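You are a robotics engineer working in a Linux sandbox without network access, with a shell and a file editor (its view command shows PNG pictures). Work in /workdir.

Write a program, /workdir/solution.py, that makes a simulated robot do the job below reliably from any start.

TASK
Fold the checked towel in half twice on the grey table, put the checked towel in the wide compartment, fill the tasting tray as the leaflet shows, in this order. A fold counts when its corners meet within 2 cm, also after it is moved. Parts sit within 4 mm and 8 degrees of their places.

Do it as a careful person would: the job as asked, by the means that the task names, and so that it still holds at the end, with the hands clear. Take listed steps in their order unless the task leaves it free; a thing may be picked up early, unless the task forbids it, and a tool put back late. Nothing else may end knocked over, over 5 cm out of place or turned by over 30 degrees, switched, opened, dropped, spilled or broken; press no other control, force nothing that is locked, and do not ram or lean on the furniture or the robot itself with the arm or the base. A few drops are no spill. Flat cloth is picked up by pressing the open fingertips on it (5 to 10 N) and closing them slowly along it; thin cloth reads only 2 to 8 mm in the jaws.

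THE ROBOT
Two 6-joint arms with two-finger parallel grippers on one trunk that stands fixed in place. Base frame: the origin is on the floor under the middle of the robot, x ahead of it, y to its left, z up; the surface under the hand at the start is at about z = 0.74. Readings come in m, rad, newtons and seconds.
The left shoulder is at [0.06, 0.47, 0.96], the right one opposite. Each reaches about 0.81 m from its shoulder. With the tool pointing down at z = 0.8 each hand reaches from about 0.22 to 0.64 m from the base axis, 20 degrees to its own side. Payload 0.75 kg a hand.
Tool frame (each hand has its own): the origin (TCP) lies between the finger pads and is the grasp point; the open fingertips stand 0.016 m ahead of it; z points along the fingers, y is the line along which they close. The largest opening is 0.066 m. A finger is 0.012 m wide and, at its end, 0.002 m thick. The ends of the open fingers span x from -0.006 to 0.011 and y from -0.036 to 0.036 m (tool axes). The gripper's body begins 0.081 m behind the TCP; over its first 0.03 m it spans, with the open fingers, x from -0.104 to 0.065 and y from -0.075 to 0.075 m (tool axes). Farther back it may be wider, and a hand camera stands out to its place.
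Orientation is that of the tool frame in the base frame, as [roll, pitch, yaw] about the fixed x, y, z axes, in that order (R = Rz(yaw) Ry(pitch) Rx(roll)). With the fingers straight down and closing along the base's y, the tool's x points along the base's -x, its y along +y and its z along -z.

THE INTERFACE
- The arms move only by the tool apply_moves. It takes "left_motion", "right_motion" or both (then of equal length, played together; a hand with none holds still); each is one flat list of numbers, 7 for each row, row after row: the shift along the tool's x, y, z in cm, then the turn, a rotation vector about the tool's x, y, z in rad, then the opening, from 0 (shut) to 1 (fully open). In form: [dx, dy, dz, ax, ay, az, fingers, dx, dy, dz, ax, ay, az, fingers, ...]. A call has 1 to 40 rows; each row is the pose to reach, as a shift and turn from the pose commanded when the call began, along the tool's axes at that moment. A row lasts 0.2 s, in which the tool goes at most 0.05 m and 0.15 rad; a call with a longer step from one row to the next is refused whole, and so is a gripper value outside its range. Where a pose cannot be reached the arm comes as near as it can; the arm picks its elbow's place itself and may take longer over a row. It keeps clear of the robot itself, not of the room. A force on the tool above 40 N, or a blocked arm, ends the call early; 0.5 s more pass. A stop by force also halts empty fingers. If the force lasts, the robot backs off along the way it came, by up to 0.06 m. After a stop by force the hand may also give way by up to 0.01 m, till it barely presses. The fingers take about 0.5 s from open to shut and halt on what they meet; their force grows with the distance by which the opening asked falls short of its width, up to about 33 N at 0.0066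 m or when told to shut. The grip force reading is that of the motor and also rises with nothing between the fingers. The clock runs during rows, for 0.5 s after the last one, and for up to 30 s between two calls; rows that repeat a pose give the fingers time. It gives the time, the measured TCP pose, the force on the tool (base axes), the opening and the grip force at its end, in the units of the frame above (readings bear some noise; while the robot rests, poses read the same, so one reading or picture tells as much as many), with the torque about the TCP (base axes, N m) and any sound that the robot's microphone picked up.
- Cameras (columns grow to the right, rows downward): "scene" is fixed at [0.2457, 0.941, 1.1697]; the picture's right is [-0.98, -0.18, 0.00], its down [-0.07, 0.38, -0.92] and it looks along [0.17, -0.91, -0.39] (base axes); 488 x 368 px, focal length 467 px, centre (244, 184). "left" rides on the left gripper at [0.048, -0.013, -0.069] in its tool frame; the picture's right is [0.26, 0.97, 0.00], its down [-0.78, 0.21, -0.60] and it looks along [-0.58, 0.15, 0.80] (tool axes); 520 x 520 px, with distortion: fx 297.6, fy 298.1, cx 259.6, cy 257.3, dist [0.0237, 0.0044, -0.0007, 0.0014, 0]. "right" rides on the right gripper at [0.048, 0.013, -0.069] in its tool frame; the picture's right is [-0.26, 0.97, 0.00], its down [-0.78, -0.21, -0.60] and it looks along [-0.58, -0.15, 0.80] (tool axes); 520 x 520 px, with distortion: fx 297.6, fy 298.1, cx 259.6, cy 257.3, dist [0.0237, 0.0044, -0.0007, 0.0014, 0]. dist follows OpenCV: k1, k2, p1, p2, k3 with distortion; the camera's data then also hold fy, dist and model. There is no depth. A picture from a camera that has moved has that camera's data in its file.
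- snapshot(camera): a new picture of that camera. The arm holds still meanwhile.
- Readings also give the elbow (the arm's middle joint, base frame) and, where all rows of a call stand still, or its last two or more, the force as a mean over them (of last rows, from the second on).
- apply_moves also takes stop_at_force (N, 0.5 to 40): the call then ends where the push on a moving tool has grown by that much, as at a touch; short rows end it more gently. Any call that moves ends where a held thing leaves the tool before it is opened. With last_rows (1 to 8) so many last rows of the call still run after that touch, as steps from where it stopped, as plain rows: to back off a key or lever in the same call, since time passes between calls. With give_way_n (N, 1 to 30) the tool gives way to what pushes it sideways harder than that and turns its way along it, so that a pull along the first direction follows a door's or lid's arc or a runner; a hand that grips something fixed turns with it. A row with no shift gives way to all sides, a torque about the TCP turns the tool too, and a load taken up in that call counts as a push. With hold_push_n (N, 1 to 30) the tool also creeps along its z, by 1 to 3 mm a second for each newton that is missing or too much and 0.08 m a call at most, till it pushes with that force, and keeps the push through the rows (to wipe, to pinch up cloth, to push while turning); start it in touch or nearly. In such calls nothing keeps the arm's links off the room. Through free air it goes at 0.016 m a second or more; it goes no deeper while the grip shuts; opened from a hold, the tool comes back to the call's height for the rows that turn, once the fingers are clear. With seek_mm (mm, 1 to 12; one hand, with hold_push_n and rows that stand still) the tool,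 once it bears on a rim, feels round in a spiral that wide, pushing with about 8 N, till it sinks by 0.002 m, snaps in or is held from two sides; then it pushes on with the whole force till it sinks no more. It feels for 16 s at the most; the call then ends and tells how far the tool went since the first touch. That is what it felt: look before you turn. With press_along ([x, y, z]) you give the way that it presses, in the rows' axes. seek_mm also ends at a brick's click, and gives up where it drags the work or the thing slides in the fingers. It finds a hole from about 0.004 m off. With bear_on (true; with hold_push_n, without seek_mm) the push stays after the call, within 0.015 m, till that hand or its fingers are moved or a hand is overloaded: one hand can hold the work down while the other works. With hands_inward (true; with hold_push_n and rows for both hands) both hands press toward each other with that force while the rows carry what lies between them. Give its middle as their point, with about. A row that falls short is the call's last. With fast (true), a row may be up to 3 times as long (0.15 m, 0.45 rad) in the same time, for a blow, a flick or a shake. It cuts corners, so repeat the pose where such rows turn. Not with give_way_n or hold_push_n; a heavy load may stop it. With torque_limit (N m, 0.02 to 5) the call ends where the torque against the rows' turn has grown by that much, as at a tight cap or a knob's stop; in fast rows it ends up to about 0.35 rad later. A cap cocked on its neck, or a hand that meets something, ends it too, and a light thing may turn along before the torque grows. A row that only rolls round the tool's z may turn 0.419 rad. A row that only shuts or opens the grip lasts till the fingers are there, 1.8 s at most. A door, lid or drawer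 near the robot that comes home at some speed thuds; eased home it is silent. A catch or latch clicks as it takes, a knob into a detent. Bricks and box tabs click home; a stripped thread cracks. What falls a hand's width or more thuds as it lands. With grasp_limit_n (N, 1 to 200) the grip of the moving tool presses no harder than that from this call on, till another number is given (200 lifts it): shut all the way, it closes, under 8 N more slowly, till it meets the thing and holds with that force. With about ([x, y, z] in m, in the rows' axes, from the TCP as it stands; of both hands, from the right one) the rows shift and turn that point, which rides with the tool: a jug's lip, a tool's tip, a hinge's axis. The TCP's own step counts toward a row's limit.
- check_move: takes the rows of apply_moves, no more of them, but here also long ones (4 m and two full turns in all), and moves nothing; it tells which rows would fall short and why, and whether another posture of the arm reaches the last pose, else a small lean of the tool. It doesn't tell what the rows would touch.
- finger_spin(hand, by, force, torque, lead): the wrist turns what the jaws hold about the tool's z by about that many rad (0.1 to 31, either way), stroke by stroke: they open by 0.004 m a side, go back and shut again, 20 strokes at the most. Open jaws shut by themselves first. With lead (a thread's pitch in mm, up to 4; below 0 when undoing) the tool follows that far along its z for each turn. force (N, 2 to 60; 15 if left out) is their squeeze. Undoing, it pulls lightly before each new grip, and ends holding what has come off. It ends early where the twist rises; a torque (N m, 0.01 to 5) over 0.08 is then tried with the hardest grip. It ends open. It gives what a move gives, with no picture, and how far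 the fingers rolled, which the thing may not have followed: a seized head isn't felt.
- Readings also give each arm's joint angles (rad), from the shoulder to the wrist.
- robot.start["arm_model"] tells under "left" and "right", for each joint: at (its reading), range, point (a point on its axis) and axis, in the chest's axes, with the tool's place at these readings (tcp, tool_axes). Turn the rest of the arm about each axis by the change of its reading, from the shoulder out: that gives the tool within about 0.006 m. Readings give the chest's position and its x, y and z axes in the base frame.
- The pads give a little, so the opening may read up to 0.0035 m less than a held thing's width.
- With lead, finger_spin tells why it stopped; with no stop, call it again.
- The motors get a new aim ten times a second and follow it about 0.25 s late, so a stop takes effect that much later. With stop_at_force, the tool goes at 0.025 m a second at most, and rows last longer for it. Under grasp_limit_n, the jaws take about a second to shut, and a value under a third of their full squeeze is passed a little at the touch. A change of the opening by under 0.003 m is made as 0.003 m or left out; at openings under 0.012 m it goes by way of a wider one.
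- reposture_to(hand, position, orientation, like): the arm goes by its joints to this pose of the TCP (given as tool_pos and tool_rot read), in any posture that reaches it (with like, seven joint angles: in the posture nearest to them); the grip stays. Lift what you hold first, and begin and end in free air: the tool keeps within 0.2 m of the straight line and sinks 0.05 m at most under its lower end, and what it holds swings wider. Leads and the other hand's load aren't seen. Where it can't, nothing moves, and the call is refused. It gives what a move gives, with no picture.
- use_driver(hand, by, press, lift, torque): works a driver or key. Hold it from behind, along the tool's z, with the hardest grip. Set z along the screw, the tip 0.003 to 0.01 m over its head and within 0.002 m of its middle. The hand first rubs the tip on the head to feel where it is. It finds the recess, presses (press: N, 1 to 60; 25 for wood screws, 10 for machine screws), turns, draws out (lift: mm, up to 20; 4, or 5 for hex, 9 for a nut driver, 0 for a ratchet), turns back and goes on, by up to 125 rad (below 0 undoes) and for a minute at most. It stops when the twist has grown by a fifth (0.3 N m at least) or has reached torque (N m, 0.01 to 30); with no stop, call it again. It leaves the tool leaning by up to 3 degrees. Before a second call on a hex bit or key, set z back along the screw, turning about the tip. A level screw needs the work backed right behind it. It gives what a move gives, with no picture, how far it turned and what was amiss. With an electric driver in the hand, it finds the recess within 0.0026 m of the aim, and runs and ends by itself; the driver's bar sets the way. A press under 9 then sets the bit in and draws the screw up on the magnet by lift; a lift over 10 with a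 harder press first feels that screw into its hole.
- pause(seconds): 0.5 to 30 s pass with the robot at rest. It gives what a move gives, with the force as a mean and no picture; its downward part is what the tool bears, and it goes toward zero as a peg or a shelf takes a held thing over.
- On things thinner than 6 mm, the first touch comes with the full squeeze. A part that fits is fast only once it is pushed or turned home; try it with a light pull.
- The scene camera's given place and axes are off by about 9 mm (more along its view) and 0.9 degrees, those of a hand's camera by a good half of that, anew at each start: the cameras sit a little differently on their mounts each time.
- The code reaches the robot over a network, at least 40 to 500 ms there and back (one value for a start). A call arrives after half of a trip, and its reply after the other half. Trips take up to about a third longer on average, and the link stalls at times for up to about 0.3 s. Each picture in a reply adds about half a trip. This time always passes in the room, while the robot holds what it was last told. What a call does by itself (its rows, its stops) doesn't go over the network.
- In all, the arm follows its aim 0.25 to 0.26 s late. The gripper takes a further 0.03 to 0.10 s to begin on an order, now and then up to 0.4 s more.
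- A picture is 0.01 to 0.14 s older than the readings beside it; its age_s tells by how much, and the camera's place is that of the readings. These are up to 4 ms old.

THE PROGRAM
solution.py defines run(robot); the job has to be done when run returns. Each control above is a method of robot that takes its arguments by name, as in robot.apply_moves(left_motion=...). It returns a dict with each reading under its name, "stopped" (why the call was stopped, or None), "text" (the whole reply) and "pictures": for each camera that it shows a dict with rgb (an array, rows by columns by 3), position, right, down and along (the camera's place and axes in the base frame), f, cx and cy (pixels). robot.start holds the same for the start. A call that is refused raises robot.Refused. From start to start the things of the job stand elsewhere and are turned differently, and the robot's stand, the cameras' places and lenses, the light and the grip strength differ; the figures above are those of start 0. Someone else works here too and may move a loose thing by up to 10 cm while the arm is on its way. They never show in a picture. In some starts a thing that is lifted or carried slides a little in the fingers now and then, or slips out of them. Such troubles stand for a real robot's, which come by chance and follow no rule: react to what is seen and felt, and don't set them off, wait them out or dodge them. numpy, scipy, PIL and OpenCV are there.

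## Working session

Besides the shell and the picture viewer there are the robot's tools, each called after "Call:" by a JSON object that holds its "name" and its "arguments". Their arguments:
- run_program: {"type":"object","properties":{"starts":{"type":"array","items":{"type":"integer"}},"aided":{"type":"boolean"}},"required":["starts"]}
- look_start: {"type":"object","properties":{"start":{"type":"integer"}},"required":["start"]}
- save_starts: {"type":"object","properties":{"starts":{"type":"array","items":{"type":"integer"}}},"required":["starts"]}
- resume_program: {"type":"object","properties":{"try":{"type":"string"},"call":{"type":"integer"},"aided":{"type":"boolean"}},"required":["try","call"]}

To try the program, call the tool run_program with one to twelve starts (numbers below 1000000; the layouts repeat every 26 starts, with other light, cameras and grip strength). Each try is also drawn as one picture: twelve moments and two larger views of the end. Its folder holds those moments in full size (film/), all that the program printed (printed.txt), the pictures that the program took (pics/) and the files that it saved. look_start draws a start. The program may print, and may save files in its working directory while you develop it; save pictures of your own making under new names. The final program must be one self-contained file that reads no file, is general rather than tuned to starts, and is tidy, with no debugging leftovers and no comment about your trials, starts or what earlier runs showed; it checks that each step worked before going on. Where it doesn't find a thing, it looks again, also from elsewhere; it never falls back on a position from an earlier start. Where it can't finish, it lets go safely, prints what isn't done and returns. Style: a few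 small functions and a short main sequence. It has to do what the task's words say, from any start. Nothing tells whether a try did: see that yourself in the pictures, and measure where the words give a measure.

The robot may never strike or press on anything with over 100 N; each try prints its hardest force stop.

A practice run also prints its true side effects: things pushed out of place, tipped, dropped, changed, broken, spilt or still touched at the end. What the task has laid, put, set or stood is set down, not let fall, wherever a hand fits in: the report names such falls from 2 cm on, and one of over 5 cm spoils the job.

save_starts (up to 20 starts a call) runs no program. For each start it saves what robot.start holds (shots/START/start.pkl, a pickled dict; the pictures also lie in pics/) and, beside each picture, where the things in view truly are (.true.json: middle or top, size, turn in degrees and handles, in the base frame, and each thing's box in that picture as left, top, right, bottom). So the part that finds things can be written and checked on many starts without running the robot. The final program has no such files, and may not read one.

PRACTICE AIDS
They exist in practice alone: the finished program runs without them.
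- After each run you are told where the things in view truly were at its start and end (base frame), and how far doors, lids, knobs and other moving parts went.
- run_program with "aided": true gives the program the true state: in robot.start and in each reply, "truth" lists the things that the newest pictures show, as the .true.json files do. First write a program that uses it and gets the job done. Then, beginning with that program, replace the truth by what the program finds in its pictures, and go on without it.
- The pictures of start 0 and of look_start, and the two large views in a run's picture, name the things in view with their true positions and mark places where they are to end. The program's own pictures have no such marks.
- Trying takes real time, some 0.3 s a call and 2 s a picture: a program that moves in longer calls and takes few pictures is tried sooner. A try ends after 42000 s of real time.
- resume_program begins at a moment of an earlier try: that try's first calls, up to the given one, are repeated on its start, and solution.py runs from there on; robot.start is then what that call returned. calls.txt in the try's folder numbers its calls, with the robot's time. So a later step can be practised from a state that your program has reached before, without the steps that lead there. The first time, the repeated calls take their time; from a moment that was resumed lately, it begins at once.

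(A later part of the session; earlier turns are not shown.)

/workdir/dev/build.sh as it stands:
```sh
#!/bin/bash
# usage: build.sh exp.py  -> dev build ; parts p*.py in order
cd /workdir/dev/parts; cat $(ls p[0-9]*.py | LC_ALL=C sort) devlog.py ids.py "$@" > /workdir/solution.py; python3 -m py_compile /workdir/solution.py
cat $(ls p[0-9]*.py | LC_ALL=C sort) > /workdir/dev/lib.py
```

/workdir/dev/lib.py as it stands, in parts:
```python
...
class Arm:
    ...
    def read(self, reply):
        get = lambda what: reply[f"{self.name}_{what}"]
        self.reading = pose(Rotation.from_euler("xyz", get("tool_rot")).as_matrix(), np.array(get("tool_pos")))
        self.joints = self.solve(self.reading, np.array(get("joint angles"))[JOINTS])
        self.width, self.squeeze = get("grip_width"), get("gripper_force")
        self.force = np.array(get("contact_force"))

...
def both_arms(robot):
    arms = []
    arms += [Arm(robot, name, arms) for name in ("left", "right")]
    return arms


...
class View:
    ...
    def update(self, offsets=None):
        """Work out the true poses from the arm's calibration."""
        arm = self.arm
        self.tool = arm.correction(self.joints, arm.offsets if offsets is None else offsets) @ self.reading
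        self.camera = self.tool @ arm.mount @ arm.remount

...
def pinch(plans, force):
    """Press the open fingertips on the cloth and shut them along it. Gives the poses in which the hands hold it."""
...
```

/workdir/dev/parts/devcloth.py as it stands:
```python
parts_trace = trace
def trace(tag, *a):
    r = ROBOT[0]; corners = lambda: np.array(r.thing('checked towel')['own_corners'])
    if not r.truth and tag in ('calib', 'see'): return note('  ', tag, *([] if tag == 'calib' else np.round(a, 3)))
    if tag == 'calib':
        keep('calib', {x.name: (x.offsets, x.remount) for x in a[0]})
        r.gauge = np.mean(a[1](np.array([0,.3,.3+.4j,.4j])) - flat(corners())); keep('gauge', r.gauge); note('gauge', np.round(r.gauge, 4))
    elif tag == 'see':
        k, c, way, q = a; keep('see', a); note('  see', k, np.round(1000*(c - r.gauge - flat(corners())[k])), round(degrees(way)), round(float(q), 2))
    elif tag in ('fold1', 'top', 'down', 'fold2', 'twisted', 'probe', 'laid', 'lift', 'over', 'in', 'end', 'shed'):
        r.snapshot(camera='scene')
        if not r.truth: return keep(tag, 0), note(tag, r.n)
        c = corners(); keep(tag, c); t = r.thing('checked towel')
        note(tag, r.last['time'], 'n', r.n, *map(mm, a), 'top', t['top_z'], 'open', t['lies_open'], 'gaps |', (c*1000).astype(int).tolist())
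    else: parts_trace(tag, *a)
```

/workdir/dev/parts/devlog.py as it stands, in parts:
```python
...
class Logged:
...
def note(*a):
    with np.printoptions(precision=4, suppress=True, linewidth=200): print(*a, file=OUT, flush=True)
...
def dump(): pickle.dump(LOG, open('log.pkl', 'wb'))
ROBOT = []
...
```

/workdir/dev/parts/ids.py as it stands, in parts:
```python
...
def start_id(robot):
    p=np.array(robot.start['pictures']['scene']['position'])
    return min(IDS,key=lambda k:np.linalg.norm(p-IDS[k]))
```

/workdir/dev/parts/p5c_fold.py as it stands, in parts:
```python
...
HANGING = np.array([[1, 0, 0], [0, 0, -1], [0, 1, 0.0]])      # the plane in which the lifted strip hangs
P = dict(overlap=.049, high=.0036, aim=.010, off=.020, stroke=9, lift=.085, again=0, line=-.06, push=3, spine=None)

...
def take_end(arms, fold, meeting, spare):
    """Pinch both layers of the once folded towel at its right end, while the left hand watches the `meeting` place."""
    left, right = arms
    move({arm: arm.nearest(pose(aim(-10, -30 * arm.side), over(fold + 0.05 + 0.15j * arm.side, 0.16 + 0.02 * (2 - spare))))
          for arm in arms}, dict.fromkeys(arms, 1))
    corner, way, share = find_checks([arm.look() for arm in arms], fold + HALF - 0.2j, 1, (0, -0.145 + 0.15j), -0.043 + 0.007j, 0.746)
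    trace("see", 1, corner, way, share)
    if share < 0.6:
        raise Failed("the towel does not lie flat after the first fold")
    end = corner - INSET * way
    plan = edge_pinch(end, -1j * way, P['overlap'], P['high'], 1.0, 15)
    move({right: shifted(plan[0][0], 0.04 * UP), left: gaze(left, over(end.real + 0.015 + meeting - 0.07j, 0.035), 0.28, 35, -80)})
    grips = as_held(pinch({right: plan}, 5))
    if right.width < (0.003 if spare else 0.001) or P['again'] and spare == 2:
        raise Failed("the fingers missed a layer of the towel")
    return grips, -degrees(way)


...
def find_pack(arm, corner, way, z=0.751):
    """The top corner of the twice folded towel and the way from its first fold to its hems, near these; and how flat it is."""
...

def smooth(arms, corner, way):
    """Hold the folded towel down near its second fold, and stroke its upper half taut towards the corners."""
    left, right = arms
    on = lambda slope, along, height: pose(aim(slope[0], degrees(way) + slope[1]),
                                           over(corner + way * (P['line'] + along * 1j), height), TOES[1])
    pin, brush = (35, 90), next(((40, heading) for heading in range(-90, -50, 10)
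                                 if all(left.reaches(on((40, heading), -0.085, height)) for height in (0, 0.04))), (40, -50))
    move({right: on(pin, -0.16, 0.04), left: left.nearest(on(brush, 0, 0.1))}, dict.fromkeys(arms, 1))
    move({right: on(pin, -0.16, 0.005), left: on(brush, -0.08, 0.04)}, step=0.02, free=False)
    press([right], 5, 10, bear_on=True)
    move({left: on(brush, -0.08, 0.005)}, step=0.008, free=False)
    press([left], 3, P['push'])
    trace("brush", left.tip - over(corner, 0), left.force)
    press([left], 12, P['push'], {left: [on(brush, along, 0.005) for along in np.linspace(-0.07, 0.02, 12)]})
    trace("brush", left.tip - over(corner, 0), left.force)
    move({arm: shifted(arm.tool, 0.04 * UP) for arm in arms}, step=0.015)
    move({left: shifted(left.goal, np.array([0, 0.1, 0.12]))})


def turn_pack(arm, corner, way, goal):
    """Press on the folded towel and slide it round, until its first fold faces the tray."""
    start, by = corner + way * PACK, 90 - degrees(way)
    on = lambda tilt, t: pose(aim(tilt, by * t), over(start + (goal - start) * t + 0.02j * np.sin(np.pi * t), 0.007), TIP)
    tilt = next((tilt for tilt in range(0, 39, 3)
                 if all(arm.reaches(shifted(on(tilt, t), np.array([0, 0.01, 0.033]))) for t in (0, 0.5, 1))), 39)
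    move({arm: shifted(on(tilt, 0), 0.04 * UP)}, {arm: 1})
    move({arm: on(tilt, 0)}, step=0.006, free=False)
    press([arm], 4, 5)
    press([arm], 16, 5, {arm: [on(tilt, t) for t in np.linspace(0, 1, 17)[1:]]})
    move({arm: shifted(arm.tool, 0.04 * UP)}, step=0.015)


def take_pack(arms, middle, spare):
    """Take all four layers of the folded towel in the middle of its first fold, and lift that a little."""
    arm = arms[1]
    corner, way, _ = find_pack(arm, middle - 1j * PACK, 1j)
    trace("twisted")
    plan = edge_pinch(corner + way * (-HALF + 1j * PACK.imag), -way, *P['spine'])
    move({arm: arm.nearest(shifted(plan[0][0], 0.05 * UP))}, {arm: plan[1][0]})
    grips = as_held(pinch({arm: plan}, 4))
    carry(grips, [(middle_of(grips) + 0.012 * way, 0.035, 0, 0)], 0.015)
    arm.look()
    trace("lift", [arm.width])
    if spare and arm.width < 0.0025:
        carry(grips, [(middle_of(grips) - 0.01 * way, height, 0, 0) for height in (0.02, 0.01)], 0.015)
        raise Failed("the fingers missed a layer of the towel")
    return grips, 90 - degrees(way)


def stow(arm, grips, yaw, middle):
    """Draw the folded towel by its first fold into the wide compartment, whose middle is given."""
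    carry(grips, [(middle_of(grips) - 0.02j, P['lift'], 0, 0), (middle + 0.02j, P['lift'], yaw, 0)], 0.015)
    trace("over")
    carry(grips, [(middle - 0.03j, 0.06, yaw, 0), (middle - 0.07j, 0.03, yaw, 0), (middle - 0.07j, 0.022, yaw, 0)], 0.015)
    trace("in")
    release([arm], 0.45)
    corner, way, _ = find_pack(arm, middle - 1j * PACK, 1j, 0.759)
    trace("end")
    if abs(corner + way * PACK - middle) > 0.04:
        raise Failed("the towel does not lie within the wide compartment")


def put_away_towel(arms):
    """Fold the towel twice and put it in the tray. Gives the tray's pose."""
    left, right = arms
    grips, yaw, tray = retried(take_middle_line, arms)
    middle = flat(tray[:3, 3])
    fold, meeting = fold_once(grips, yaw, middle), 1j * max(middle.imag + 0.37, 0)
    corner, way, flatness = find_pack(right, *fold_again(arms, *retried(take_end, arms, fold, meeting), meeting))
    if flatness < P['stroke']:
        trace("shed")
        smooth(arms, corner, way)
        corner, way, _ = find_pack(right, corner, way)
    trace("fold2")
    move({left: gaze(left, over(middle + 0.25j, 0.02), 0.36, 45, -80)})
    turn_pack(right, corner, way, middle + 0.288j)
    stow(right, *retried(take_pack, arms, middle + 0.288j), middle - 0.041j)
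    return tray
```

View /workdir/dev/m.png

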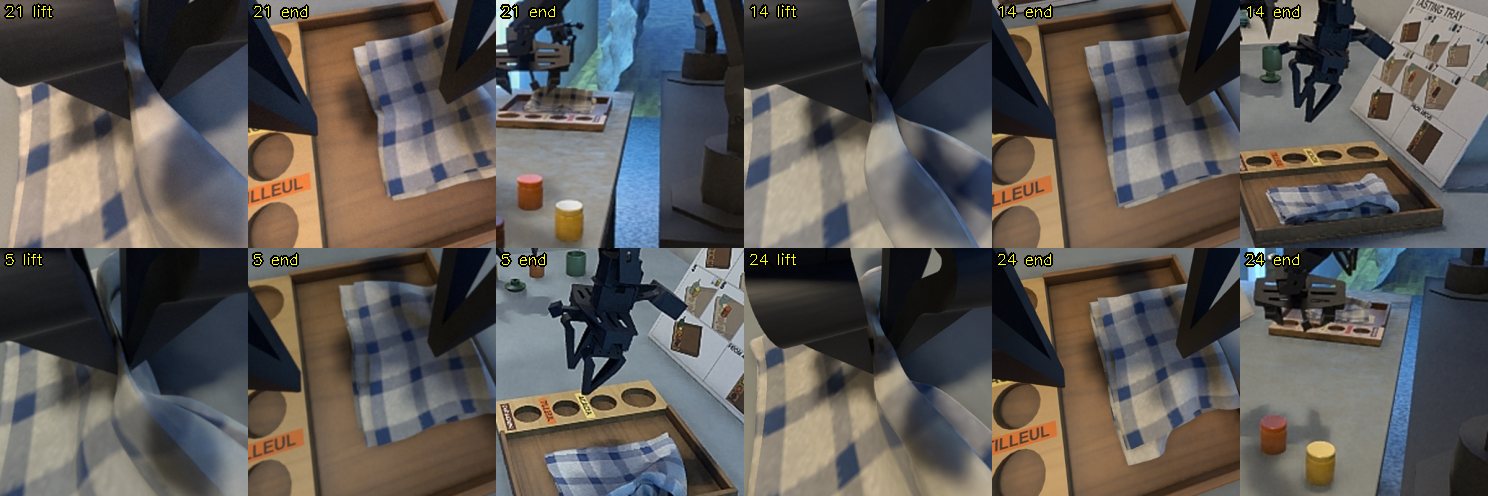

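```bash
cd /workdir/dev
python3 - <<'E'
import re
p='parts/p5c_fold.py'; s=open(p).read()
s=s.replace("P = dict(overlap=.049, high=.0036, aim=.010, off=.020, stroke=9, lift=.085, again=0, line=-.06, push=3, spine=None)",
"P = dict(overlap=.052, high=.0036, aim=.009, off=.018, lift=.085, force=9, ahead=.003, spine=(.052, .0035, 1, 15, .003), sforce=6, land=.04)")
s=s.replace("P['high'], 1.0, 15)","P['high'], 1.0, 15, P['ahead'])").replace("pinch({right: plan}, 5)","pinch({right: plan}, P['force'])")
s=s.replace(" or P['again'] and spare == 2","")
s=s[:s.index("def smooth(")]+s[s.index("def turn_pack("):]
s=s.replace("""    if flatness < P['stroke']:
        trace("shed")
        smooth(arms, corner, way)
        corner, way, _ = find_pack(right, corner, way)
""","")
s=s.replace("pinch({arm: plan}, 4)","pinch({arm: plan}, P['sforce'])")
s=s.replace("""(middle + 0.02j, P['lift'], yaw, 0)], 0.015)""","""(middle + 0.05j, P['lift'], yaw, 0)], 0.015)""")
s=s.replace("""[(middle - 0.03j, 0.06, yaw, 0), (middle - 0.07j, 0.03, yaw, 0), (middle - 0.07j, 0.022, yaw, 0)]""","""[(middle - (P['land'] - 0.04) * 1j, 0.06, yaw, 0), (middle - P['land'] * 1j, 0.03, yaw, 0), (middle - P['land'] * 1j, 0.018, yaw, 0)]""")
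open(p,'w').write(s)
E
cat > parts/exp28.py <<'E'
H = dict(force=12, ahead=.006, sforce=9, spine=(.052, .0035, 1, 15, .006))
VARS = {s: H for s in (12, 25, 21, 1, 16, 5)}
def run(robot):
    sid = start_id(robot); robot = Logged(robot); ROBOT[:] = [robot]
    P.update(VARS.get(sid, {})); note(sid, P['force'])
    try:
        put_away_towel(both_arms(robot))
    except Exception as e:
        import traceback; note(traceback.format_exc()[-300:])
    finally:
        dump()
E
./build.sh devcloth.py exp28.py; cat dry25.py | head -30; timeout 500 python3 dry25.py | tail -5
```

```text
import os,sys; sys.path.insert(0,'/workdir'); os.makedirs('/tmp/dry',exist_ok=True)
from fake import *; from truth import *
os.chdir('/tmp/dry'); import solution as S
S.Arm.lead=lambda s,j: np.zeros(6); P0=dict(S.P)
for s in (map(int,sys.argv[1:]) if sys.argv[1:] else S.VARS):
    S.P.update(P0)
    st=start(s); T=truth(s); T.setdefault('tasting tray',dict(name='tasting tray',centre=[.41,-.355,.755])); st['truth']=list(T.values()); c=S.flat(np.array(T['checked towel']['own_corners']))
    S.survey_towel=lambda arms: ((lambda p: c[0]+p*(c[1]-c[0])/abs(c[1]-c[0])), [])
    tr=T['tasting tray']['centre']
    S.find_tray=lambda views: S.upright(np.array([tr[0],tr[1],.74]))
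    S.find_checks=lambda views,corner,way,*a: (corner,complex(way),1.0); S.note=lambda *a: print(*a) if 'Trace' in str(a) or 'Failed' in str(a) or 'Error' in str(a) else None
    S.dump=lambda: None
    r=fake_robot(S,st); S.run(r); print(s,round(r.t),np.round(tr,3))
25 102 [ 0.51  -0.355  0.755]
21 102 [ 0.46  -0.355  0.755]
1 102 [ 0.41  -0.355  0.755]
16 102 [ 0.41  -0.355  0.755]
5 101 [ 0.46  -0.405  0.755]
```

Call:
{"name": "run_program", "arguments": {"starts": [7,12,2,25,6,21,24,1,8,16,23,5], "aided": true}}

```text
start 7: the program ran to its end; ended at 146 s after 82 calls; force stops 0; side effects: none; picture: runs/028_start7/film.png
truly, at the start (base frame, m): checked towel middle [0.385, 0.02, 0.741], its own corners [[0.222, -0.181, 0.741], [0.523, -0.191, 0.741], [0.541, 0.211, 0.741], [0.24, 0.221, 0.742]], 100% lying open; grey table top [0.585, -0.05, 0.74], turned -90.0 degrees; wide compartment top [0.41, -0.396, 0.748], turned -90.0 degrees; honey pot middle [0.682, 0.295, 0.77], turned -131.0 degrees; honey dipper middle [0.577, 0.281, 0.803], turned -73.0 degrees; pot lid middle [0.525, 0.463, 0.753], turned 140.0 degrees; pale honey jar middle [0.265, 0.456, 0.765], turned -29.0 degrees; amber honey jar middle [0.281, 0.349, 0.765], turned -156.0 degrees; dark honey jar middle [0.52, 0.371, 0.765], turned 172.0 degrees; tasting tray middle [0.41, -0.355, 0.755], turned -90.0 degrees; tray leaflet middle [0.746, -0.07, 0.873], turned -106.0 degrees; folded teal t-shirt middle [0.44, 1.047, 0.771], turned -89.0 degrees; folded teal t-shirt middle [0.432, 1.05, 0.75], turned -91.0 degrees
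truly, at the end (base frame, m): checked towel middle [0.405, -0.391, 0.759], its own corners [[0.317, -0.322, 0.752], [0.339, -0.317, 0.752], [0.319, -0.314, 0.751], [0.319, -0.316, 0.749]], 24% lying open; grey table top [0.585, -0.05, 0.74], turned -90.0 degrees; wide compartment top [0.41, -0.396, 0.748], turned -90.0 degrees; honey pot middle [0.682, 0.295, 0.77], turned -131.0 degrees; honey dipper middle [0.577, 0.281, 0.803], turned -73.0 degrees; pot lid middle [0.525, 0.463, 0.753], turned 140.0 degrees; pale honey jar middle [0.265, 0.456, 0.765], turned -29.0 degrees; amber honey jar middle [0.281, 0.349, 0.765], turned -156.0 degrees; dark honey jar middle [0.52, 0.371, 0.765], turned 172.0 degrees; tasting tray middle [0.41, -0.355, 0.755], turned -90.0 degrees; dipper stand middle [0.577, 0.281, 0.755], turned -73.0 degrees; tray leaflet middle [0.746, -0.07, 0.873], turned -106.0 degrees

start 12: the program ran to its end; ended at 125 s after 82 calls; force stops 0; side effects: none; picture: runs/028_start12/film.png
truly, at the start (base frame, m): checked towel middle [0.43, 0.017, 0.741], its own corners [[0.268, -0.185, 0.741], [0.569, -0.193, 0.741], [0.585, 0.209, 0.741], [0.284, 0.217, 0.742]], 100% lying open; grey table top [0.585, -0.05, 0.74], turned -90.0 degrees; wide compartment top [0.41, -0.396, 0.748], turned -90.0 degrees; honey pot middle [0.705, 0.286, 0.77], turned -153.0 degrees; honey dipper middle [0.655, 0.168, 0.803], turned -121.0 degrees; pot lid middle [0.473, 0.356, 0.753], turned 59.0 degrees; pale honey jar middle [0.351, 0.438, 0.765], turned 7.0 degrees; amber honey jar middle [0.562, 0.395, 0.765], turned -128.0 degrees; dark honey jar middle [0.337, 0.318, 0.765], turned -52.0 degrees; tasting tray middle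 [0.41, -0.355, 0.755], turned -90.0 degrees; dipper stand middle [0.655, 0.168, 0.755], turned -121.0 degrees
truly, at the end (base frame, m): checked towel middle [0.397, -0.395, 0.757], its own corners [[0.314, -0.342, 0.754], [0.298, -0.335, 0.751], [0.304, -0.328, 0.75], [0.31, -0.32, 0.749]], 24% lying open; grey table top [0.585, -0.05, 0.74], turned -90.0 degrees; wide compartment top [0.41, -0.396, 0.748], turned -90.0 degrees; honey pot middle [0.705, 0.286, 0.77], turned -153.0 degrees; honey dipper middle [0.655, 0.168, 0.803], turned -121.0 degrees; pot lid middle [0.473, 0.356, 0.753], turned 59.0 degrees; pale honey jar middle [0.351, 0.438, 0.765], turned 7.0 degrees; amber honey jar middle [0.562, 0.395, 0.765], turned -128.0 degrees; dark honey jar middle [0.337, 0.318, 0.765], turned -52.0 degrees; tasting tray middle [0.41, -0.355, 0.755], turned -90.0 degrees; dipper stand middle [0.655, 0.168, 0.755], turned -121.0 degrees; tray leaflet middle [0.756, -0.189, 0.873], turned -91.0 degrees

start 2: the program ran to its end; ended at 138 s after 83 calls; force stops 0; side effects: none; picture: runs/028_start2/film.png
truly, at the start (base frame, m): checked towel middle [0.42, 0.031, 0.741], its own corners [[0.262, -0.174, 0.741], [0.563, -0.177, 0.741], [0.572, 0.226, 0.741], [0.27, 0.229, 0.742]], 100% lying open; grey table top [0.585, -0.05, 0.74], turned -90.0 degrees; wide compartment top [0.41, -0.396, 0.748], turned -90.0 degrees; honey pot middle [0.365, 0.304, 0.77], turned -171.0 degrees; honey dipper middle [0.666, 0.231, 0.803], turned -117.0 degrees; pot lid middle [0.309, 0.447, 0.753], turned 61.0 degrees; pale honey jar middle [0.483, 0.307, 0.765], turned 149.0 degrees; amber honey jar middle [0.667, 0.34, 0.765], turned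 56.0 degrees; dark honey jar middle [0.457, 0.492, 0.765], turned 52.0 degrees; tasting tray middle [0.41, -0.355, 0.755], turned -90.0 degrees; folded teal t-shirt middle [0.44, 1.047, 0.771], turned -89.0 degrees; folded teal t-shirt middle [0.432, 1.05, 0.75], turned -91.0 degrees
truly, at the end (base frame, m): checked towel middle [0.406, -0.393, 0.754], its own corners [[0.317, -0.32, 0.754], [0.318, -0.309, 0.753], [0.313, -0.314, 0.75], [0.32, -0.315, 0.749]], 26% lying open; grey table top [0.585, -0.05, 0.74], turned -90.0 degrees; wide compartment top [0.41, -0.396, 0.748], turned -90.0 degrees; honey pot middle [0.365, 0.304, 0.77], turned -171.0 degrees; honey dipper middle [0.666, 0.231, 0.803], turned -117.0 degrees; pot lid middle [0.309, 0.447, 0.753], turned 61.0 degrees; pale honey jar middle [0.483, 0.307, 0.765], turned 149.0 degrees; amber honey jar middle [0.667, 0.34, 0.765], turned 56.0 degrees; dark honey jar middle [0.457, 0.492, 0.765], turned 52.0 degrees; tasting tray middle [0.41, -0.355, 0.755], turned -90.0 degrees; dipper stand middle [0.666, 0.231, 0.755], turned -117.0 degrees

start 25: the program ran to its end; ended at 140 s after 71 calls; force stops 0; side effects: none; picture: runs/028_start25/film.png
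truly, at the start (base frame, m): checked towel middle [0.487, 0.017, 0.741], its own corners [[0.325, -0.185, 0.741], [0.627, -0.193, 0.741], [0.642, 0.21, 0.741], [0.341, 0.217, 0.742]], 100% lying open; grey table top [0.685, -0.05, 0.74], turned -90.0 degrees; wide compartment top [0.51, -0.396, 0.748], turned -90.0 degrees; honey pot middle [0.547, 0.467, 0.77], turned -123.0 degrees; honey dipper middle [0.704, 0.311, 0.803], turned -97.0 degrees; pot lid middle [0.408, 0.492, 0.753], turned -160.0 degrees; pale honey jar middle [0.397, 0.319, 0.765], turned 118.0 degrees; amber honey jar middle [0.72, 0.419, 0.765], turned -68.0 degrees; dark honey jar middle [0.603, 0.321, 0.765], turned 67.0 degrees; tasting tray middle [0.51, -0.355, 0.755], turned -90.0 degrees
truly, at the end (base frame, m): checked towel middle [0.497, -0.068, 0.745], its own corners [[0.482, 0.046, 0.747], [0.476, 0.052, 0.744], [0.474, 0.05, 0.742], [0.476, 0.044, 0.741]], 28% lying open; grey table top [0.685, -0.05, 0.74], turned -90.0 degrees; wide compartment top [0.51, -0.396, 0.748], turned -90.0 degrees; honey pot middle [0.547, 0.467, 0.77], turned -123.0 degrees; honey dipper middle [0.704, 0.311, 0.803], turned -97.0 degrees; pot lid middle [0.408, 0.492, 0.753], turned -160.0 degrees; pale honey jar middle [0.397, 0.319, 0.765], turned 118.0 degrees; amber honey jar middle [0.72, 0.419, 0.765], turned -68.0 degrees; dark honey jar middle [0.603, 0.321, 0.765], turned 67.0 degrees; tasting tray middle [0.51, -0.355, 0.755], turned -90.0 degrees; dipper stand middle [0.704, 0.311, 0.755], turned -97.0 degrees; tray leaflet middle [0.792, 0.024, 0.873], turned -89.0 degrees

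start 6: the program ran to its end; ended at 138 s after 84 calls; force stops 0; side effects: none; picture: runs/028_start6/film.png
truly, at the start (base frame, m): checked towel middle [0.556, 0.013, 0.741], its own corners [[0.4, -0.194, 0.741], [0.701, -0.193, 0.741], [0.706, 0.209, 0.741], [0.404, 0.209, 0.742]], 100% lying open; grey table top [0.685, -0.05, 0.74], turned -90.0 degrees; wide compartment top [0.51, -0.396, 0.748], turned -90.0 degrees; honey pot middle [0.712, 0.362, 0.77], turned -171.0 degrees; honey dipper middle [0.719, 0.259, 0.803], turned -101.0 degrees; pot lid middle [0.537, 0.307, 0.753], turned -68.0 degrees; pale honey jar middle [0.455, 0.451, 0.765], turned -21.0 degrees; amber honey jar middle [0.452, 0.299, 0.765], turned -83.0 degrees; dark honey jar middle [0.384, 0.385, 0.765], turned -101.0 degrees; tasting tray middle [0.51, -0.355, 0.755], turned -90.0 degrees
truly, at the end (base frame, m): checked towel middle [0.51, -0.403, 0.756], its own corners [[0.42, -0.327, 0.759], [0.422, -0.322, 0.751], [0.417, -0.332, 0.75], [0.431, -0.321, 0.749]], 25% lying open; grey table top [0.685, -0.05, 0.74], turned -90.0 degrees; wide compartment top [0.51, -0.396, 0.748], turned -90.0 degrees; honey pot middle [0.712, 0.362, 0.77], turned -171.0 degrees; honey dipper middle [0.719, 0.259, 0.803], turned -101.0 degrees; pot lid middle [0.537, 0.307, 0.753], turned -68.0 degrees; pale honey jar middle [0.455, 0.451, 0.765], turned -21.0 degrees; amber honey jar middle [0.452, 0.299, 0.765], turned -83.0 degrees; dark honey jar middle [0.384, 0.385, 0.765], turned -101.0 degrees; tasting tray middle [0.51, -0.355, 0.755], turned -90.0 degrees; dipper stand middle [0.719, 0.259, 0.755], turned -101.0 degrees; tray leaflet middle [0.866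, -0.03, 0.873], turned -73.0 degrees

start 21: the program ran to its end; ended at 165 s after 81 calls; force stops 0; side effects: none; picture: runs/028_start21/film.png
truly, at the start (base frame, m): checked towel middle [0.488, 0.016, 0.741], its own corners [[0.332, -0.191, 0.741], [0.634, -0.19, 0.741], [0.637, 0.213, 0.741], [0.336, 0.212, 0.742]], 100% lying open; grey table top [0.635, -0.05, 0.74], turned -90.0 degrees; wide compartment top [0.46, -0.396, 0.748], turned -90.0 degrees; honey pot middle [0.498, 0.334, 0.77], turned -106.0 degrees; honey dipper middle [0.666, 0.155, 0.803], turned -90.0 degrees; pot lid middle [0.505, 0.437, 0.753], turned -142.0 degrees; pale honey jar middle [0.311, 0.408, 0.765], turned -96.0 degrees; amber honey jar middle [0.394, 0.298, 0.765], turned 17.0 degrees; dark honey jar middle [0.414, 0.485, 0.765], turned -13.0 degrees; tasting tray middle [0.46, -0.355, 0.755], turned -90.0 degrees; dipper stand middle [0.666, 0.155, 0.755], turned -90.0 degrees
truly, at the end (base frame, m): checked towel middle [0.454, -0.4, 0.756], its own corners [[0.353, -0.35, 0.754], [0.349, -0.334, 0.751], [0.349, -0.338, 0.749], [0.364, -0.33, 0.749]], 25% lying open; grey table top [0.635, -0.05, 0.74], turned -90.0 degrees; wide compartment top [0.46, -0.396, 0.748], turned -90.0 degrees; honey pot middle [0.498, 0.334, 0.77], turned -106.0 degrees; honey dipper middle [0.666, 0.155, 0.803], turned -90.0 degrees; pot lid middle [0.505, 0.437, 0.753], turned -142.0 degrees; pale honey jar middle [0.311, 0.408, 0.765], turned -96.0 degrees; amber honey jar middle [0.394, 0.298, 0.765], turned 17.0 degrees; dark honey jar middle [0.414, 0.485, 0.765], turned -13.0 degrees; tasting tray middle [0.46, -0.355, 0.755], turned -90.0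 degrees; dipper stand middle [0.666, 0.155, 0.755], turned -90.0 degrees

start 24: the program ran to its end; ended at 144 s after 82 calls; force stops 0; side effects: none; picture: runs/028_start24/film.png
truly, at the start (base frame, m): checked towel middle [0.396, 0.024, 0.741], its own corners [[0.238, -0.181, 0.741], [0.539, -0.183, 0.741], [0.548, 0.219, 0.741], [0.246, 0.222, 0.742]], 100% lying open; grey table top [0.585, -0.05, 0.74], turned -90.0 degrees; wide compartment top [0.41, -0.396, 0.748], turned -90.0 degrees; honey pot middle [0.68, 0.361, 0.77], turned -61.0 degrees; honey dipper middle [0.702, 0.2, 0.803], turned -73.0 degrees; pot lid middle [0.307, 0.46, 0.753], turned -124.0 degrees; pale honey jar middle [0.297, 0.354, 0.765], turned -21.0 degrees; amber honey jar middle [0.386, 0.298, 0.765], turned 126.0 degrees; dark honey jar middle [0.513, 0.387, 0.765], turned 8.0 degrees; tasting tray middle [0.41, -0.355, 0.755], turned -90.0 degrees; dipper stand middle [0.702, 0.2, 0.755], turned -73.0 degrees
truly, at the end (base frame, m): checked towel middle [0.407, -0.397, 0.757], its own corners [[0.298, -0.351, 0.751], [0.302, -0.334, 0.751], [0.303, -0.336, 0.749], [0.319, -0.329, 0.749]], 24% lying open; grey table top [0.585, -0.05, 0.74], turned -90.0 degrees; wide compartment top [0.41, -0.396, 0.748], turned -90.0 degrees; honey pot middle [0.68, 0.361, 0.77], turned -61.0 degrees; honey dipper middle [0.702, 0.2, 0.803], turned -73.0 degrees; pot lid middle [0.307, 0.46, 0.753], turned -124.0 degrees; pale honey jar middle [0.297, 0.354, 0.765], turned -21.0 degrees; amber honey jar middle [0.386, 0.298, 0.765], turned 126.0 degrees; dark honey jar middle [0.513, 0.387, 0.765], turned 8.0 degrees; tasting tray middle [0.41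, -0.355, 0.755], turned -90.0 degrees; dipper stand middle [0.702, 0.2, 0.755], turned -73.0 degrees; tray leaflet middle [0.778, -0.165, 0.873], turned -101.0 degrees

start 1: the program ran to its end; ended at 148 s after 85 calls; force stops 0; side effects: none; picture: runs/028_start1/film.png
truly, at the start (base frame, m): checked towel middle [0.48, 0.02, 0.741], its own corners [[0.328, -0.19, 0.741], [0.629, -0.183, 0.741], [0.625, 0.22, 0.741], [0.324, 0.213, 0.742]], 100% lying open; grey table top [0.585, -0.05, 0.74], turned -90.0 degrees; wide compartment top [0.41, -0.396, 0.748], turned -90.0 degrees; honey pot middle [0.614, 0.449, 0.77], turned -18.0 degrees; honey dipper middle [0.644, 0.265, 0.803], turned -70.0 degrees; pot lid middle [0.452, 0.298, 0.753], turned -119.0 degrees; pale honey jar middle [0.333, 0.37, 0.765], turned 72.0 degrees; amber honey jar middle [0.756, 0.31, 0.765], turned 130.0 degrees; dark honey jar middle [0.284, 0.282, 0.765], turned 132.0 degrees; tasting tray middle [0.41, -0.355, 0.755], turned -90.0 degrees; folded teal t-shirt middle [0.44, 1.047, 0.771], turned -89.0 degrees
truly, at the end (base frame, m): checked towel middle [0.41, -0.395, 0.755], its own corners [[0.315, -0.322, 0.753], [0.313, -0.32, 0.752], [0.315, -0.326, 0.75], [0.324, -0.326, 0.749]], 25% lying open; grey table top [0.585, -0.05, 0.74], turned -90.0 degrees; wide compartment top [0.41, -0.396, 0.748], turned -90.0 degrees; honey pot middle [0.614, 0.449, 0.77], turned -18.0 degrees; honey dipper middle [0.644, 0.265, 0.803], turned -70.0 degrees; pot lid middle [0.452, 0.298, 0.753], turned -119.0 degrees; pale honey jar middle [0.333, 0.37, 0.765], turned 72.0 degrees; amber honey jar middle [0.756, 0.31, 0.765], turned 130.0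 degrees; dark honey jar middle [0.284, 0.282, 0.765], turned 132.0 degrees; tasting tray middle [0.41, -0.355, 0.755], turned -90.0 degrees; dipper stand middle [0.644, 0.265, 0.755], turned -70.0 degrees

start 8: the program ran to its end; ended at 133 s after 83 calls; force stops 0; side effects: none; picture: runs/028_start8/film.png
truly, at the start (base frame, m): checked towel middle [0.38, 0.028, 0.741], its own corners [[0.225, -0.179, 0.741], [0.526, -0.177, 0.741], [0.529, 0.225, 0.741], [0.227, 0.223, 0.742]], 100% lying open; grey table top [0.585, -0.05, 0.74], turned -90.0 degrees; wide compartment top [0.41, -0.396, 0.748], turned -90.0 degrees; honey pot middle [0.63, 0.374, 0.77], turned 82.0 degrees; honey dipper middle [0.668, 0.259, 0.803], turned -72.0 degrees; pot lid middle [0.385, 0.382, 0.753], turned -141.0 degrees; pale honey jar middle [0.503, 0.323, 0.765], turned 35.0 degrees; amber honey jar middle [0.291, 0.337, 0.765], turned -97.0 degrees; dark honey jar middle [0.299, 0.424, 0.765], turned 160.0 degrees; tasting tray middle [0.41, -0.355, 0.755], turned -90.0 degrees; folded teal t-shirt middle [0.44, 1.047, 0.771], turned -89.0 degrees; folded teal t-shirt middle [0.432, 1.05, 0.75], turned -91.0 degrees
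truly, at the end (base frame, m): checked towel middle [0.399, -0.393, 0.755], its own corners [[0.31, -0.321, 0.754], [0.309, -0.312, 0.751], [0.304, -0.318, 0.751], [0.31, -0.319, 0.749]], 25% lying open; grey table top [0.585, -0.05, 0.74], turned -90.0 degrees; wide compartment top [0.41, -0.396, 0.748], turned -90.0 degrees; honey pot middle [0.63, 0.374, 0.77], turned 82.0 degrees; pot lid middle [0.385, 0.382, 0.753], turned -141.0 degrees; pale honey jar middle [0.503, 0.323, 0.765], turned 35.0 degrees; amber honey jar middle [0.291, 0.337, 0.765], turned -97.0 degrees; dark honey jar middle [0.299, 0.424, 0.765], turned 160.0 degrees; tasting tray middle [0.41, -0.355, 0.755], turned -90.0 degrees

start 16: the program ran to its end; ended at 147 s after 83 calls; force stops 0; side effects: none; picture: runs/028_start16/film.png
truly, at the start (base frame, m): checked towel middle [0.42, 0.031, 0.741], its own corners [[0.262, -0.174, 0.741], [0.563, -0.177, 0.741], [0.572, 0.226, 0.741], [0.27, 0.229, 0.742]], 100% lying open; grey table top [0.585, -0.05, 0.74], turned -90.0 degrees; wide compartment top [0.41, -0.396, 0.748], turned -90.0 degrees; honey pot middle [0.335, 0.293, 0.77], turned -9.0 degrees; honey dipper middle [0.671, 0.173, 0.803], turned -52.0 degrees; pot lid middle [0.465, 0.32, 0.753], turned -61.0 degrees; pale honey jar middle [0.68, 0.457, 0.765], turned -27.0 degrees; amber honey jar middle [0.389, 0.493, 0.765], turned 122.0 degrees; dark honey jar middle [0.316, 0.402, 0.765], turned 35.0 degrees; dipper stand middle [0.671, 0.173, 0.755], turned -52.0 degrees; tasting tray middle [0.41, -0.355, 0.755], turned -90.0 degrees
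truly, at the end (base frame, m): checked towel middle [0.398, -0.399, 0.755], its own corners [[0.31, -0.335, 0.758], [0.296, -0.332, 0.752], [0.294, -0.332, 0.75], [0.304, -0.33, 0.749]], 25% lying open; grey table top [0.585, -0.05, 0.74], turned -90.0 degrees; wide compartment top [0.41, -0.396, 0.748], turned -90.0 degrees; honey pot middle [0.335, 0.293, 0.77], turned -9.0 degrees; honey dipper middle [0.671, 0.173, 0.803], turned -52.0 degrees; pale honey jar middle [0.68, 0.457, 0.765], turned -27.0 degrees; amber honey jar middle [0.389, 0.493, 0.765], turned 122.0 degrees; dark honey jar middle [0.316, 0.402, 0.765], turned 35.0 degrees; tasting tray middle [0.41, -0.355, 0.755], turned -90.0 degrees; dipper stand middle [0.671, 0.173, 0.755], turned -52.0 degrees; tray leaflet middle [0.746, -0.191, 0.873], turned -79.0 degrees

start 23: the program ran to its end; ended at 127 s after 82 calls; force stops 0; side effects: none; picture: runs/028_start23/film.png
truly, at the start (base frame, m): checked towel middle [0.453, 0.015, 0.741], its own corners [[0.293, -0.189, 0.741], [0.595, -0.194, 0.741], [0.606, 0.209, 0.741], [0.305, 0.214, 0.742]], 100% lying open; grey table top [0.585, -0.05, 0.74], turned -90.0 degrees; wide compartment top [0.41, -0.396, 0.748], turned -90.0 degrees; honey pot middle [0.395, 0.306, 0.77], turned 70.0 degrees; honey dipper middle [0.638, 0.308, 0.803], turned -99.0 degrees; pot lid middle [0.519, 0.385, 0.753], turned -43.0 degrees; pale honey jar middle [0.682, 0.172, 0.765], turned 170.0 degrees; amber honey jar middle [0.512, 0.279, 0.765], turned -84.0 degrees; dark honey jar middle [0.285, 0.299, 0.765], turned 34.0 degrees; tasting tray middle [0.41, -0.355, 0.755], turned -90.0 degrees; dipper stand middle [0.638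, 0.308, 0.755], turned -99.0 degrees
truly, at the end (base frame, m): checked towel middle [0.406, -0.394, 0.754], its own corners [[0.315, -0.323, 0.754], [0.303, -0.317, 0.75], [0.315, -0.318, 0.75], [0.323, -0.318, 0.749]], 26% lying open; grey table top [0.585, -0.05, 0.74], turned -90.0 degrees; wide compartment top [0.41, -0.396, 0.748], turned -90.0 degrees; honey pot middle [0.395, 0.306, 0.77], turned 70.0 degrees; honey dipper middle [0.638, 0.308, 0.803], turned -99.0 degrees; pale honey jar middle [0.682, 0.172, 0.765], turned 170.0 degrees; dark honey jar middle [0.285, 0.299, 0.765], turned 34.0 degrees; tasting tray middle [0.41, -0.355, 0.755], turned -90.0 degrees; dipper stand middle [0.638, 0.308, 0.755], turned -99.0 degrees

start 5: the program ran to its end; ended at 142 s after 85 calls; force stops 1, the hardest at 46 N; side effects: none; picture: runs/028_start5/film.png
truly, at the start (base frame, m): checked towel middle [0.514, -0.023, 0.741], its own corners [[0.365, -0.235, 0.741], [0.666, -0.224, 0.741], [0.657, 0.178, 0.741], [0.356, 0.168, 0.742]], 100% lying open; grey table top [0.635, -0.1, 0.74], turned -90.0 degrees; wide compartment top [0.46, -0.446, 0.748], turned -90.0 degrees; honey pot middle [0.649, 0.358, 0.77], turned 107.0 degrees; honey dipper middle [0.721, 0.198, 0.803], turned -127.0 degrees; pot lid middle [0.458, 0.286, 0.753], turned 85.0 degrees; pale honey jar middle [0.402, 0.378, 0.765], turned -133.0 degrees; amber honey jar middle [0.536, 0.369, 0.765], turned -144.0 degrees; dark honey jar middle [0.325, 0.239, 0.765], turned 150.0 degrees; tasting tray middle [0.46, -0.405, 0.755], turned -90.0 degrees
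truly, at the end (base frame, m): checked towel middle [0.458, -0.44, 0.753], its own corners [[0.368, -0.364, 0.754], [0.365, -0.358, 0.752], [0.367, -0.36, 0.75], [0.376, -0.364, 0.749]], 26% lying open; grey table top [0.635, -0.1, 0.74], turned -90.0 degrees; wide compartment top [0.46, -0.446, 0.748], turned -90.0 degrees; honey pot middle [0.649, 0.358, 0.77], turned 107.0 degrees; pot lid middle [0.458, 0.286, 0.753], turned 85.0 degrees; pale honey jar middle [0.402, 0.378, 0.765], turned -133.0 degrees; amber honey jar middle [0.536, 0.369, 0.765], turned -144.0 degrees; dark honey jar middle [0.325, 0.239, 0.765], turned 150.0 degrees; tasting tray middle [0.46, -0.405, 0.755], turned -90.0 degrees; tray leaflet middle [0.802, -0.264, 0.873], turned -85.0 degrees
```

```bash
cd /workdir/dev; python3 ft2.py 028 | cut -c1-110; python3 rep2.py 028 7 2 6 24 8 23 12 25 21 1 16 5 | cut -c1-200
```

```text
028 25 n1 wt 3.8 w 4.1 | z  5.0  1.7  2.9 rise  1.2| Fz   3.3   3.0  15.6  10.6 | roll 2.7 2.5 14.5 | Mx -0.09
028  8 n1 wt 4.1 w 4.3 | z  2.3  0.1  0.8 rise  0.7| Fz   3.0   3.8   9.0   6.4 | roll 2.5 2.6 14.3 | Mx -0.23
028  7 n1 wt 4.2 w 4.2 | z  1.1  0.0  1.1 rise  1.0| Fz   2.2   2.9   7.6   4.3 | roll 2.6 2.7 14.6 | Mx -0.14
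028  1 n1 wt 4.3 w 4.5 | z  2.1  2.0  2.9 rise  0.9| Fz   2.2   8.8  14.3  10.9 | roll 2.2 2.2 14.5 | Mx 0.17 
028  6 n1 wt 4.3 w 4.5 | z  2.3  1.3  2.1 rise  0.9| Fz   2.2   3.4  12.2   8.8 | roll 2.5 2.6 14.7 | Mx 0.10 
028 24 n1 wt 4.3 w 4.3 | z  1.9  0.6  1.7 rise  1.1| Fz   2.5   2.7   8.9   8.4 | roll 2.3 2.3 14.3 | Mx -0.11
028  2 n1 wt 4.5 w 4.6 | z  1.3  0.6  1.1 rise  0.6| Fz   4.2   3.3   9.0   5.2 | roll 2.2 2.2 14.8 | Mx -0.23
028 16 n1 wt 4.5 w 4.8 | z  1.8  1.0  2.0 rise  1.0| Fz   3.6   2.6   7.7   8.5 | roll 2.6 2.7 14.8 | Mx -0.15
028 12 n1 wt 4.6 w 4.6 | z  1.3  0.6  1.6 rise  1.0| Fz   2.6   3.5   9.6   5.2 | roll 2.5 2.5 15.0 | Mx -0.20
028 23 n1 wt 4.8 w 5.1 | z  1.1  1.0  1.8 rise  0.8| Fz   3.0   4.3  10.6   9.5 | roll 2.7 2.6 15.0 | Mx -0.12
028  5 n1 wt 5.0 w 26.6 | z  2.6  2.5  2.4 rise -0.1| Fz   2.4   9.5  16.0   0.4 | roll 2.6 2.7 3.6 | Mx -0.07
028 21 n1 wt 5.0 w 6.1 | z  1.6  1.2  1.4 rise  0.2| Fz   2.0   2.5  10.4  14.9 | roll 2.4 2.5 14.2 | Mx -0.02
7 9; w[0.0021,0.0021]; fold1 R 10,9 L 1,7; w[0.0042]; top c2 422,-5; see 2 (1-2j) -6 1.4; hang[84.0,42.4] -5.0 1.2; see 0 (4-3j) 1 0.66; 
   fold2 [37] c0 -16,-4 c1 -2,-35 c3 -1,-7 @422,-5 dz18; see 0 (4+0j) 87 0.64; w[0.0048]; 
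   lift [37] c0 7,-5 c1 37,5 c3 7,-1 @293,23 dz4; see 0 (5-4j) 87 0.71; 
   end [23] c0 -2,-8 c1 20,-3 c3 0,-2 @319,-314 dz3;
2 9; w[0.0019,0.0022]; fold1 R 10,8 L 2,7; w[0.0046]; top c2 416,11; see 2 (2+1j) -1 1.37; hang[83.3,34.5] -1.0 1.1; 
   fold2 [11] c0 -2,-8 c1 8,-6 c3 -2,-7 @416,11 dz5; w[0.009]; 
   lift [12] c0 9,2 c1 6,9 c3 6,-2 @298,26 dz5; 
   end [11] c0 4,-6 c1 5,5 c3 7,-1 @313,-314 dz5;
6 9; w[0.0019,0.0038]; fold1 R 7,5 L 2,6; w[0.0045]; top c2 523,17; see 2 (3+1j) 0 1.39; hang[83.3,34.5] -1.0 1.2; 
   fold2 [12] c0 2,-1 c1 10,-6 c3 -2,-6 @524,44 dz9; w[0.0072]; 
   lift [15] c0 5,8 c1 6,12 c3 6,-3 @412,22 dz10; 
   end [18] c0 3,5 c1 5,10 c3 14,11 @417,-332 dz10;
24 9; w[0.0022,0.0024]; fold1 R 12,8 L 3,7; w[0.0043]; top c2 420,14; see 2 (3+1j) 0 1.4; hang[88.5,33.0] -2.0 1.2; 
   fold2 [18] c0 -9,2 c1 8,-3 c3 -3,-7 @419,17 dz4; w[0.0073]; 
   lift [16] c0 -1,-5 c1 3,10 c3 8,-3 @302,15 dz5; see 0 (8-2j) 98 0.59; 
   end [30] c0 -5,-15 c1 -1,2 c3 16,7 @303,-336 dz2;
8 9; w[0.0019,0.0022]; fold1 R 9,8 L 3,3; w[0.0043]; top c2 424,9; see 2 (2+3j) -1 1.41; hang[83.3,34.5] -1.0 1.6; 
   fold2 [12] c0 -2,-8 c1 9,-5 c3 -3,-4 @424,9 dz6; w[0.007]; 
   lift [13] c0 8,3 c1 4,11 c3 3,-2 @303,12 dz5; 
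   end [10] c0 6,-3 c1 5,6 c3 6,-1 @304,-318 dz5;
23 9; w[0.0018,0.0021]; fold1 R 11,6 L 7,6; w[0.0051]; top c2 427,-5; see 2 4j -5 1.36; hang[87.1,34.8] -6.000000000000001 1.2; 
   fold2 [20] c0 -7,1 c1 3,12 c3 -7,-5 @427,-5 dz6; w[0.0037]; 
   lift [20] c0 0,-4 c1 -12,2 c3 6,-7 @309,17 dz5; see 0 (9-3j) 86 0.74; 
   end [20] c0 0,-5 c1 -12,1 c3 8,0 @315,-318 dz5;
12 12; w[0.0021,0.0023]; fold1 R 10,9 L 2,8; w[0.0046]; top c2 426,-5; see 2 (1+2j) -7 1.36; hang[82.5,43.0] -2.0 1.3; 
   fold2 [20] c0 -6,-18 c1 4,-1 c3 -2,-7 @426,-5 dz6; w[0.0062]; 
   lift [18] c0 16,-2 c1 0,2 c3 7,-1 @285,4 dz9; see 0 (-1-1j) 94 0.19; corner,way,_ = find_pack(arm,middle - 1j * PACK,1j,0.759); <run_path>.Failed: the folded towel is not where it was laid;
25 12; w[0.002,0.0023]; fold1 R 5,6 L 3,7; w[0.0041]; top c2 529,0; see 2 (4+1j) -4 1.34; hang[83.3,46.5] -1.0 1.4; 
   fold2 [14] c0 2,-13 c1 3,-1 c3 -4,-6 @531,6 dz7; see 0 (-4+53j) 72 -0.27; AGAIN 63 the folded towel is not where it was laid; see 0 (-74-65j) 108 -0.27; AGAIN 67 the folded towel is not where it wa
21 12; w[0.0022,0.0022]; fold1 R 11,8 L 3,8; w[0.0061]; top c2 471,12; see 2 (2+1j) -1 1.37; hang[87.3,32.5] -1.0 1.6; 
   fold2 [13] c0 -4,-5 c1 9,-3 c3 -2,-9 @470,13 dz5; w[0.0037]; 
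   lift [15] c0 7,-2 c1 2,11 c3 9,-2 @341,10 dz5; see 0 (2-2j) 96 0.68; 
   end [23] c0 4,-12 c1 0,4 c3 15,8 @349,-338 dz5;
1 12; w[0.0023,0.0025]; fold1 R 6,6 L 5,6; w[0.0045]; top c2 419,15; see 2 (2+5j) 0 1.4; hang[87.3,30.5] -1.0 1.7; 
   fold2 [19] c0 5,-4 c1 13,-1 c3 -5,-6 @418,16 dz4; w[0.0067]; 
   lift [21] c0 5,11 c1 2,15 c3 6,-6 @301,20 dz4; see 0 (5-2j) 87 0.65; 
   end [13] c0 0,4 c1 -2,6 c3 9,0 @315,-326 dz4;
16 12; w[0.0042,0.0021]; fold1 R 10,8 L 5,7; w[0.0048]; top c2 423,-2; see 2 (1-0j) -6 1.43; hang[80.5,45.0] -2.0 1.1; see 0 (-1-3j) -6 0.66; 
   fold2 [22] c0 -9,-17 c1 0,-5 c3 -5,-6 @424,-2 dz12; w[0.0078]; 
   lift [16] c0 14,-3 c1 4,3 c3 6,-5 @291,28 dz7; see 0 (2-2j) 90 0.73; 
   end [18] c0 16,-3 c1 2,0 c3 10,2 @294,-332 dz9;
5 12; w[0.0036,0.0022]; fold1 R 10,7 L 6,6; w[0.0054]; top c2 480,-10; see 2 (3+4j) -1 1.44; hang[83.3,30.5] -1.0 1.5; 
   fold2 [15] c0 0,-3 c1 8,0 c3 -6,-5 @482,13 dz5; w[0.0104]; 
   lift [16] c0 4,4 c1 -1,9 c3 6,-5 @348,-25 dz5; 
   end [13] c0 1,-4 c1 -2,2 c3 9,-4 @367,-360 dz5;
```

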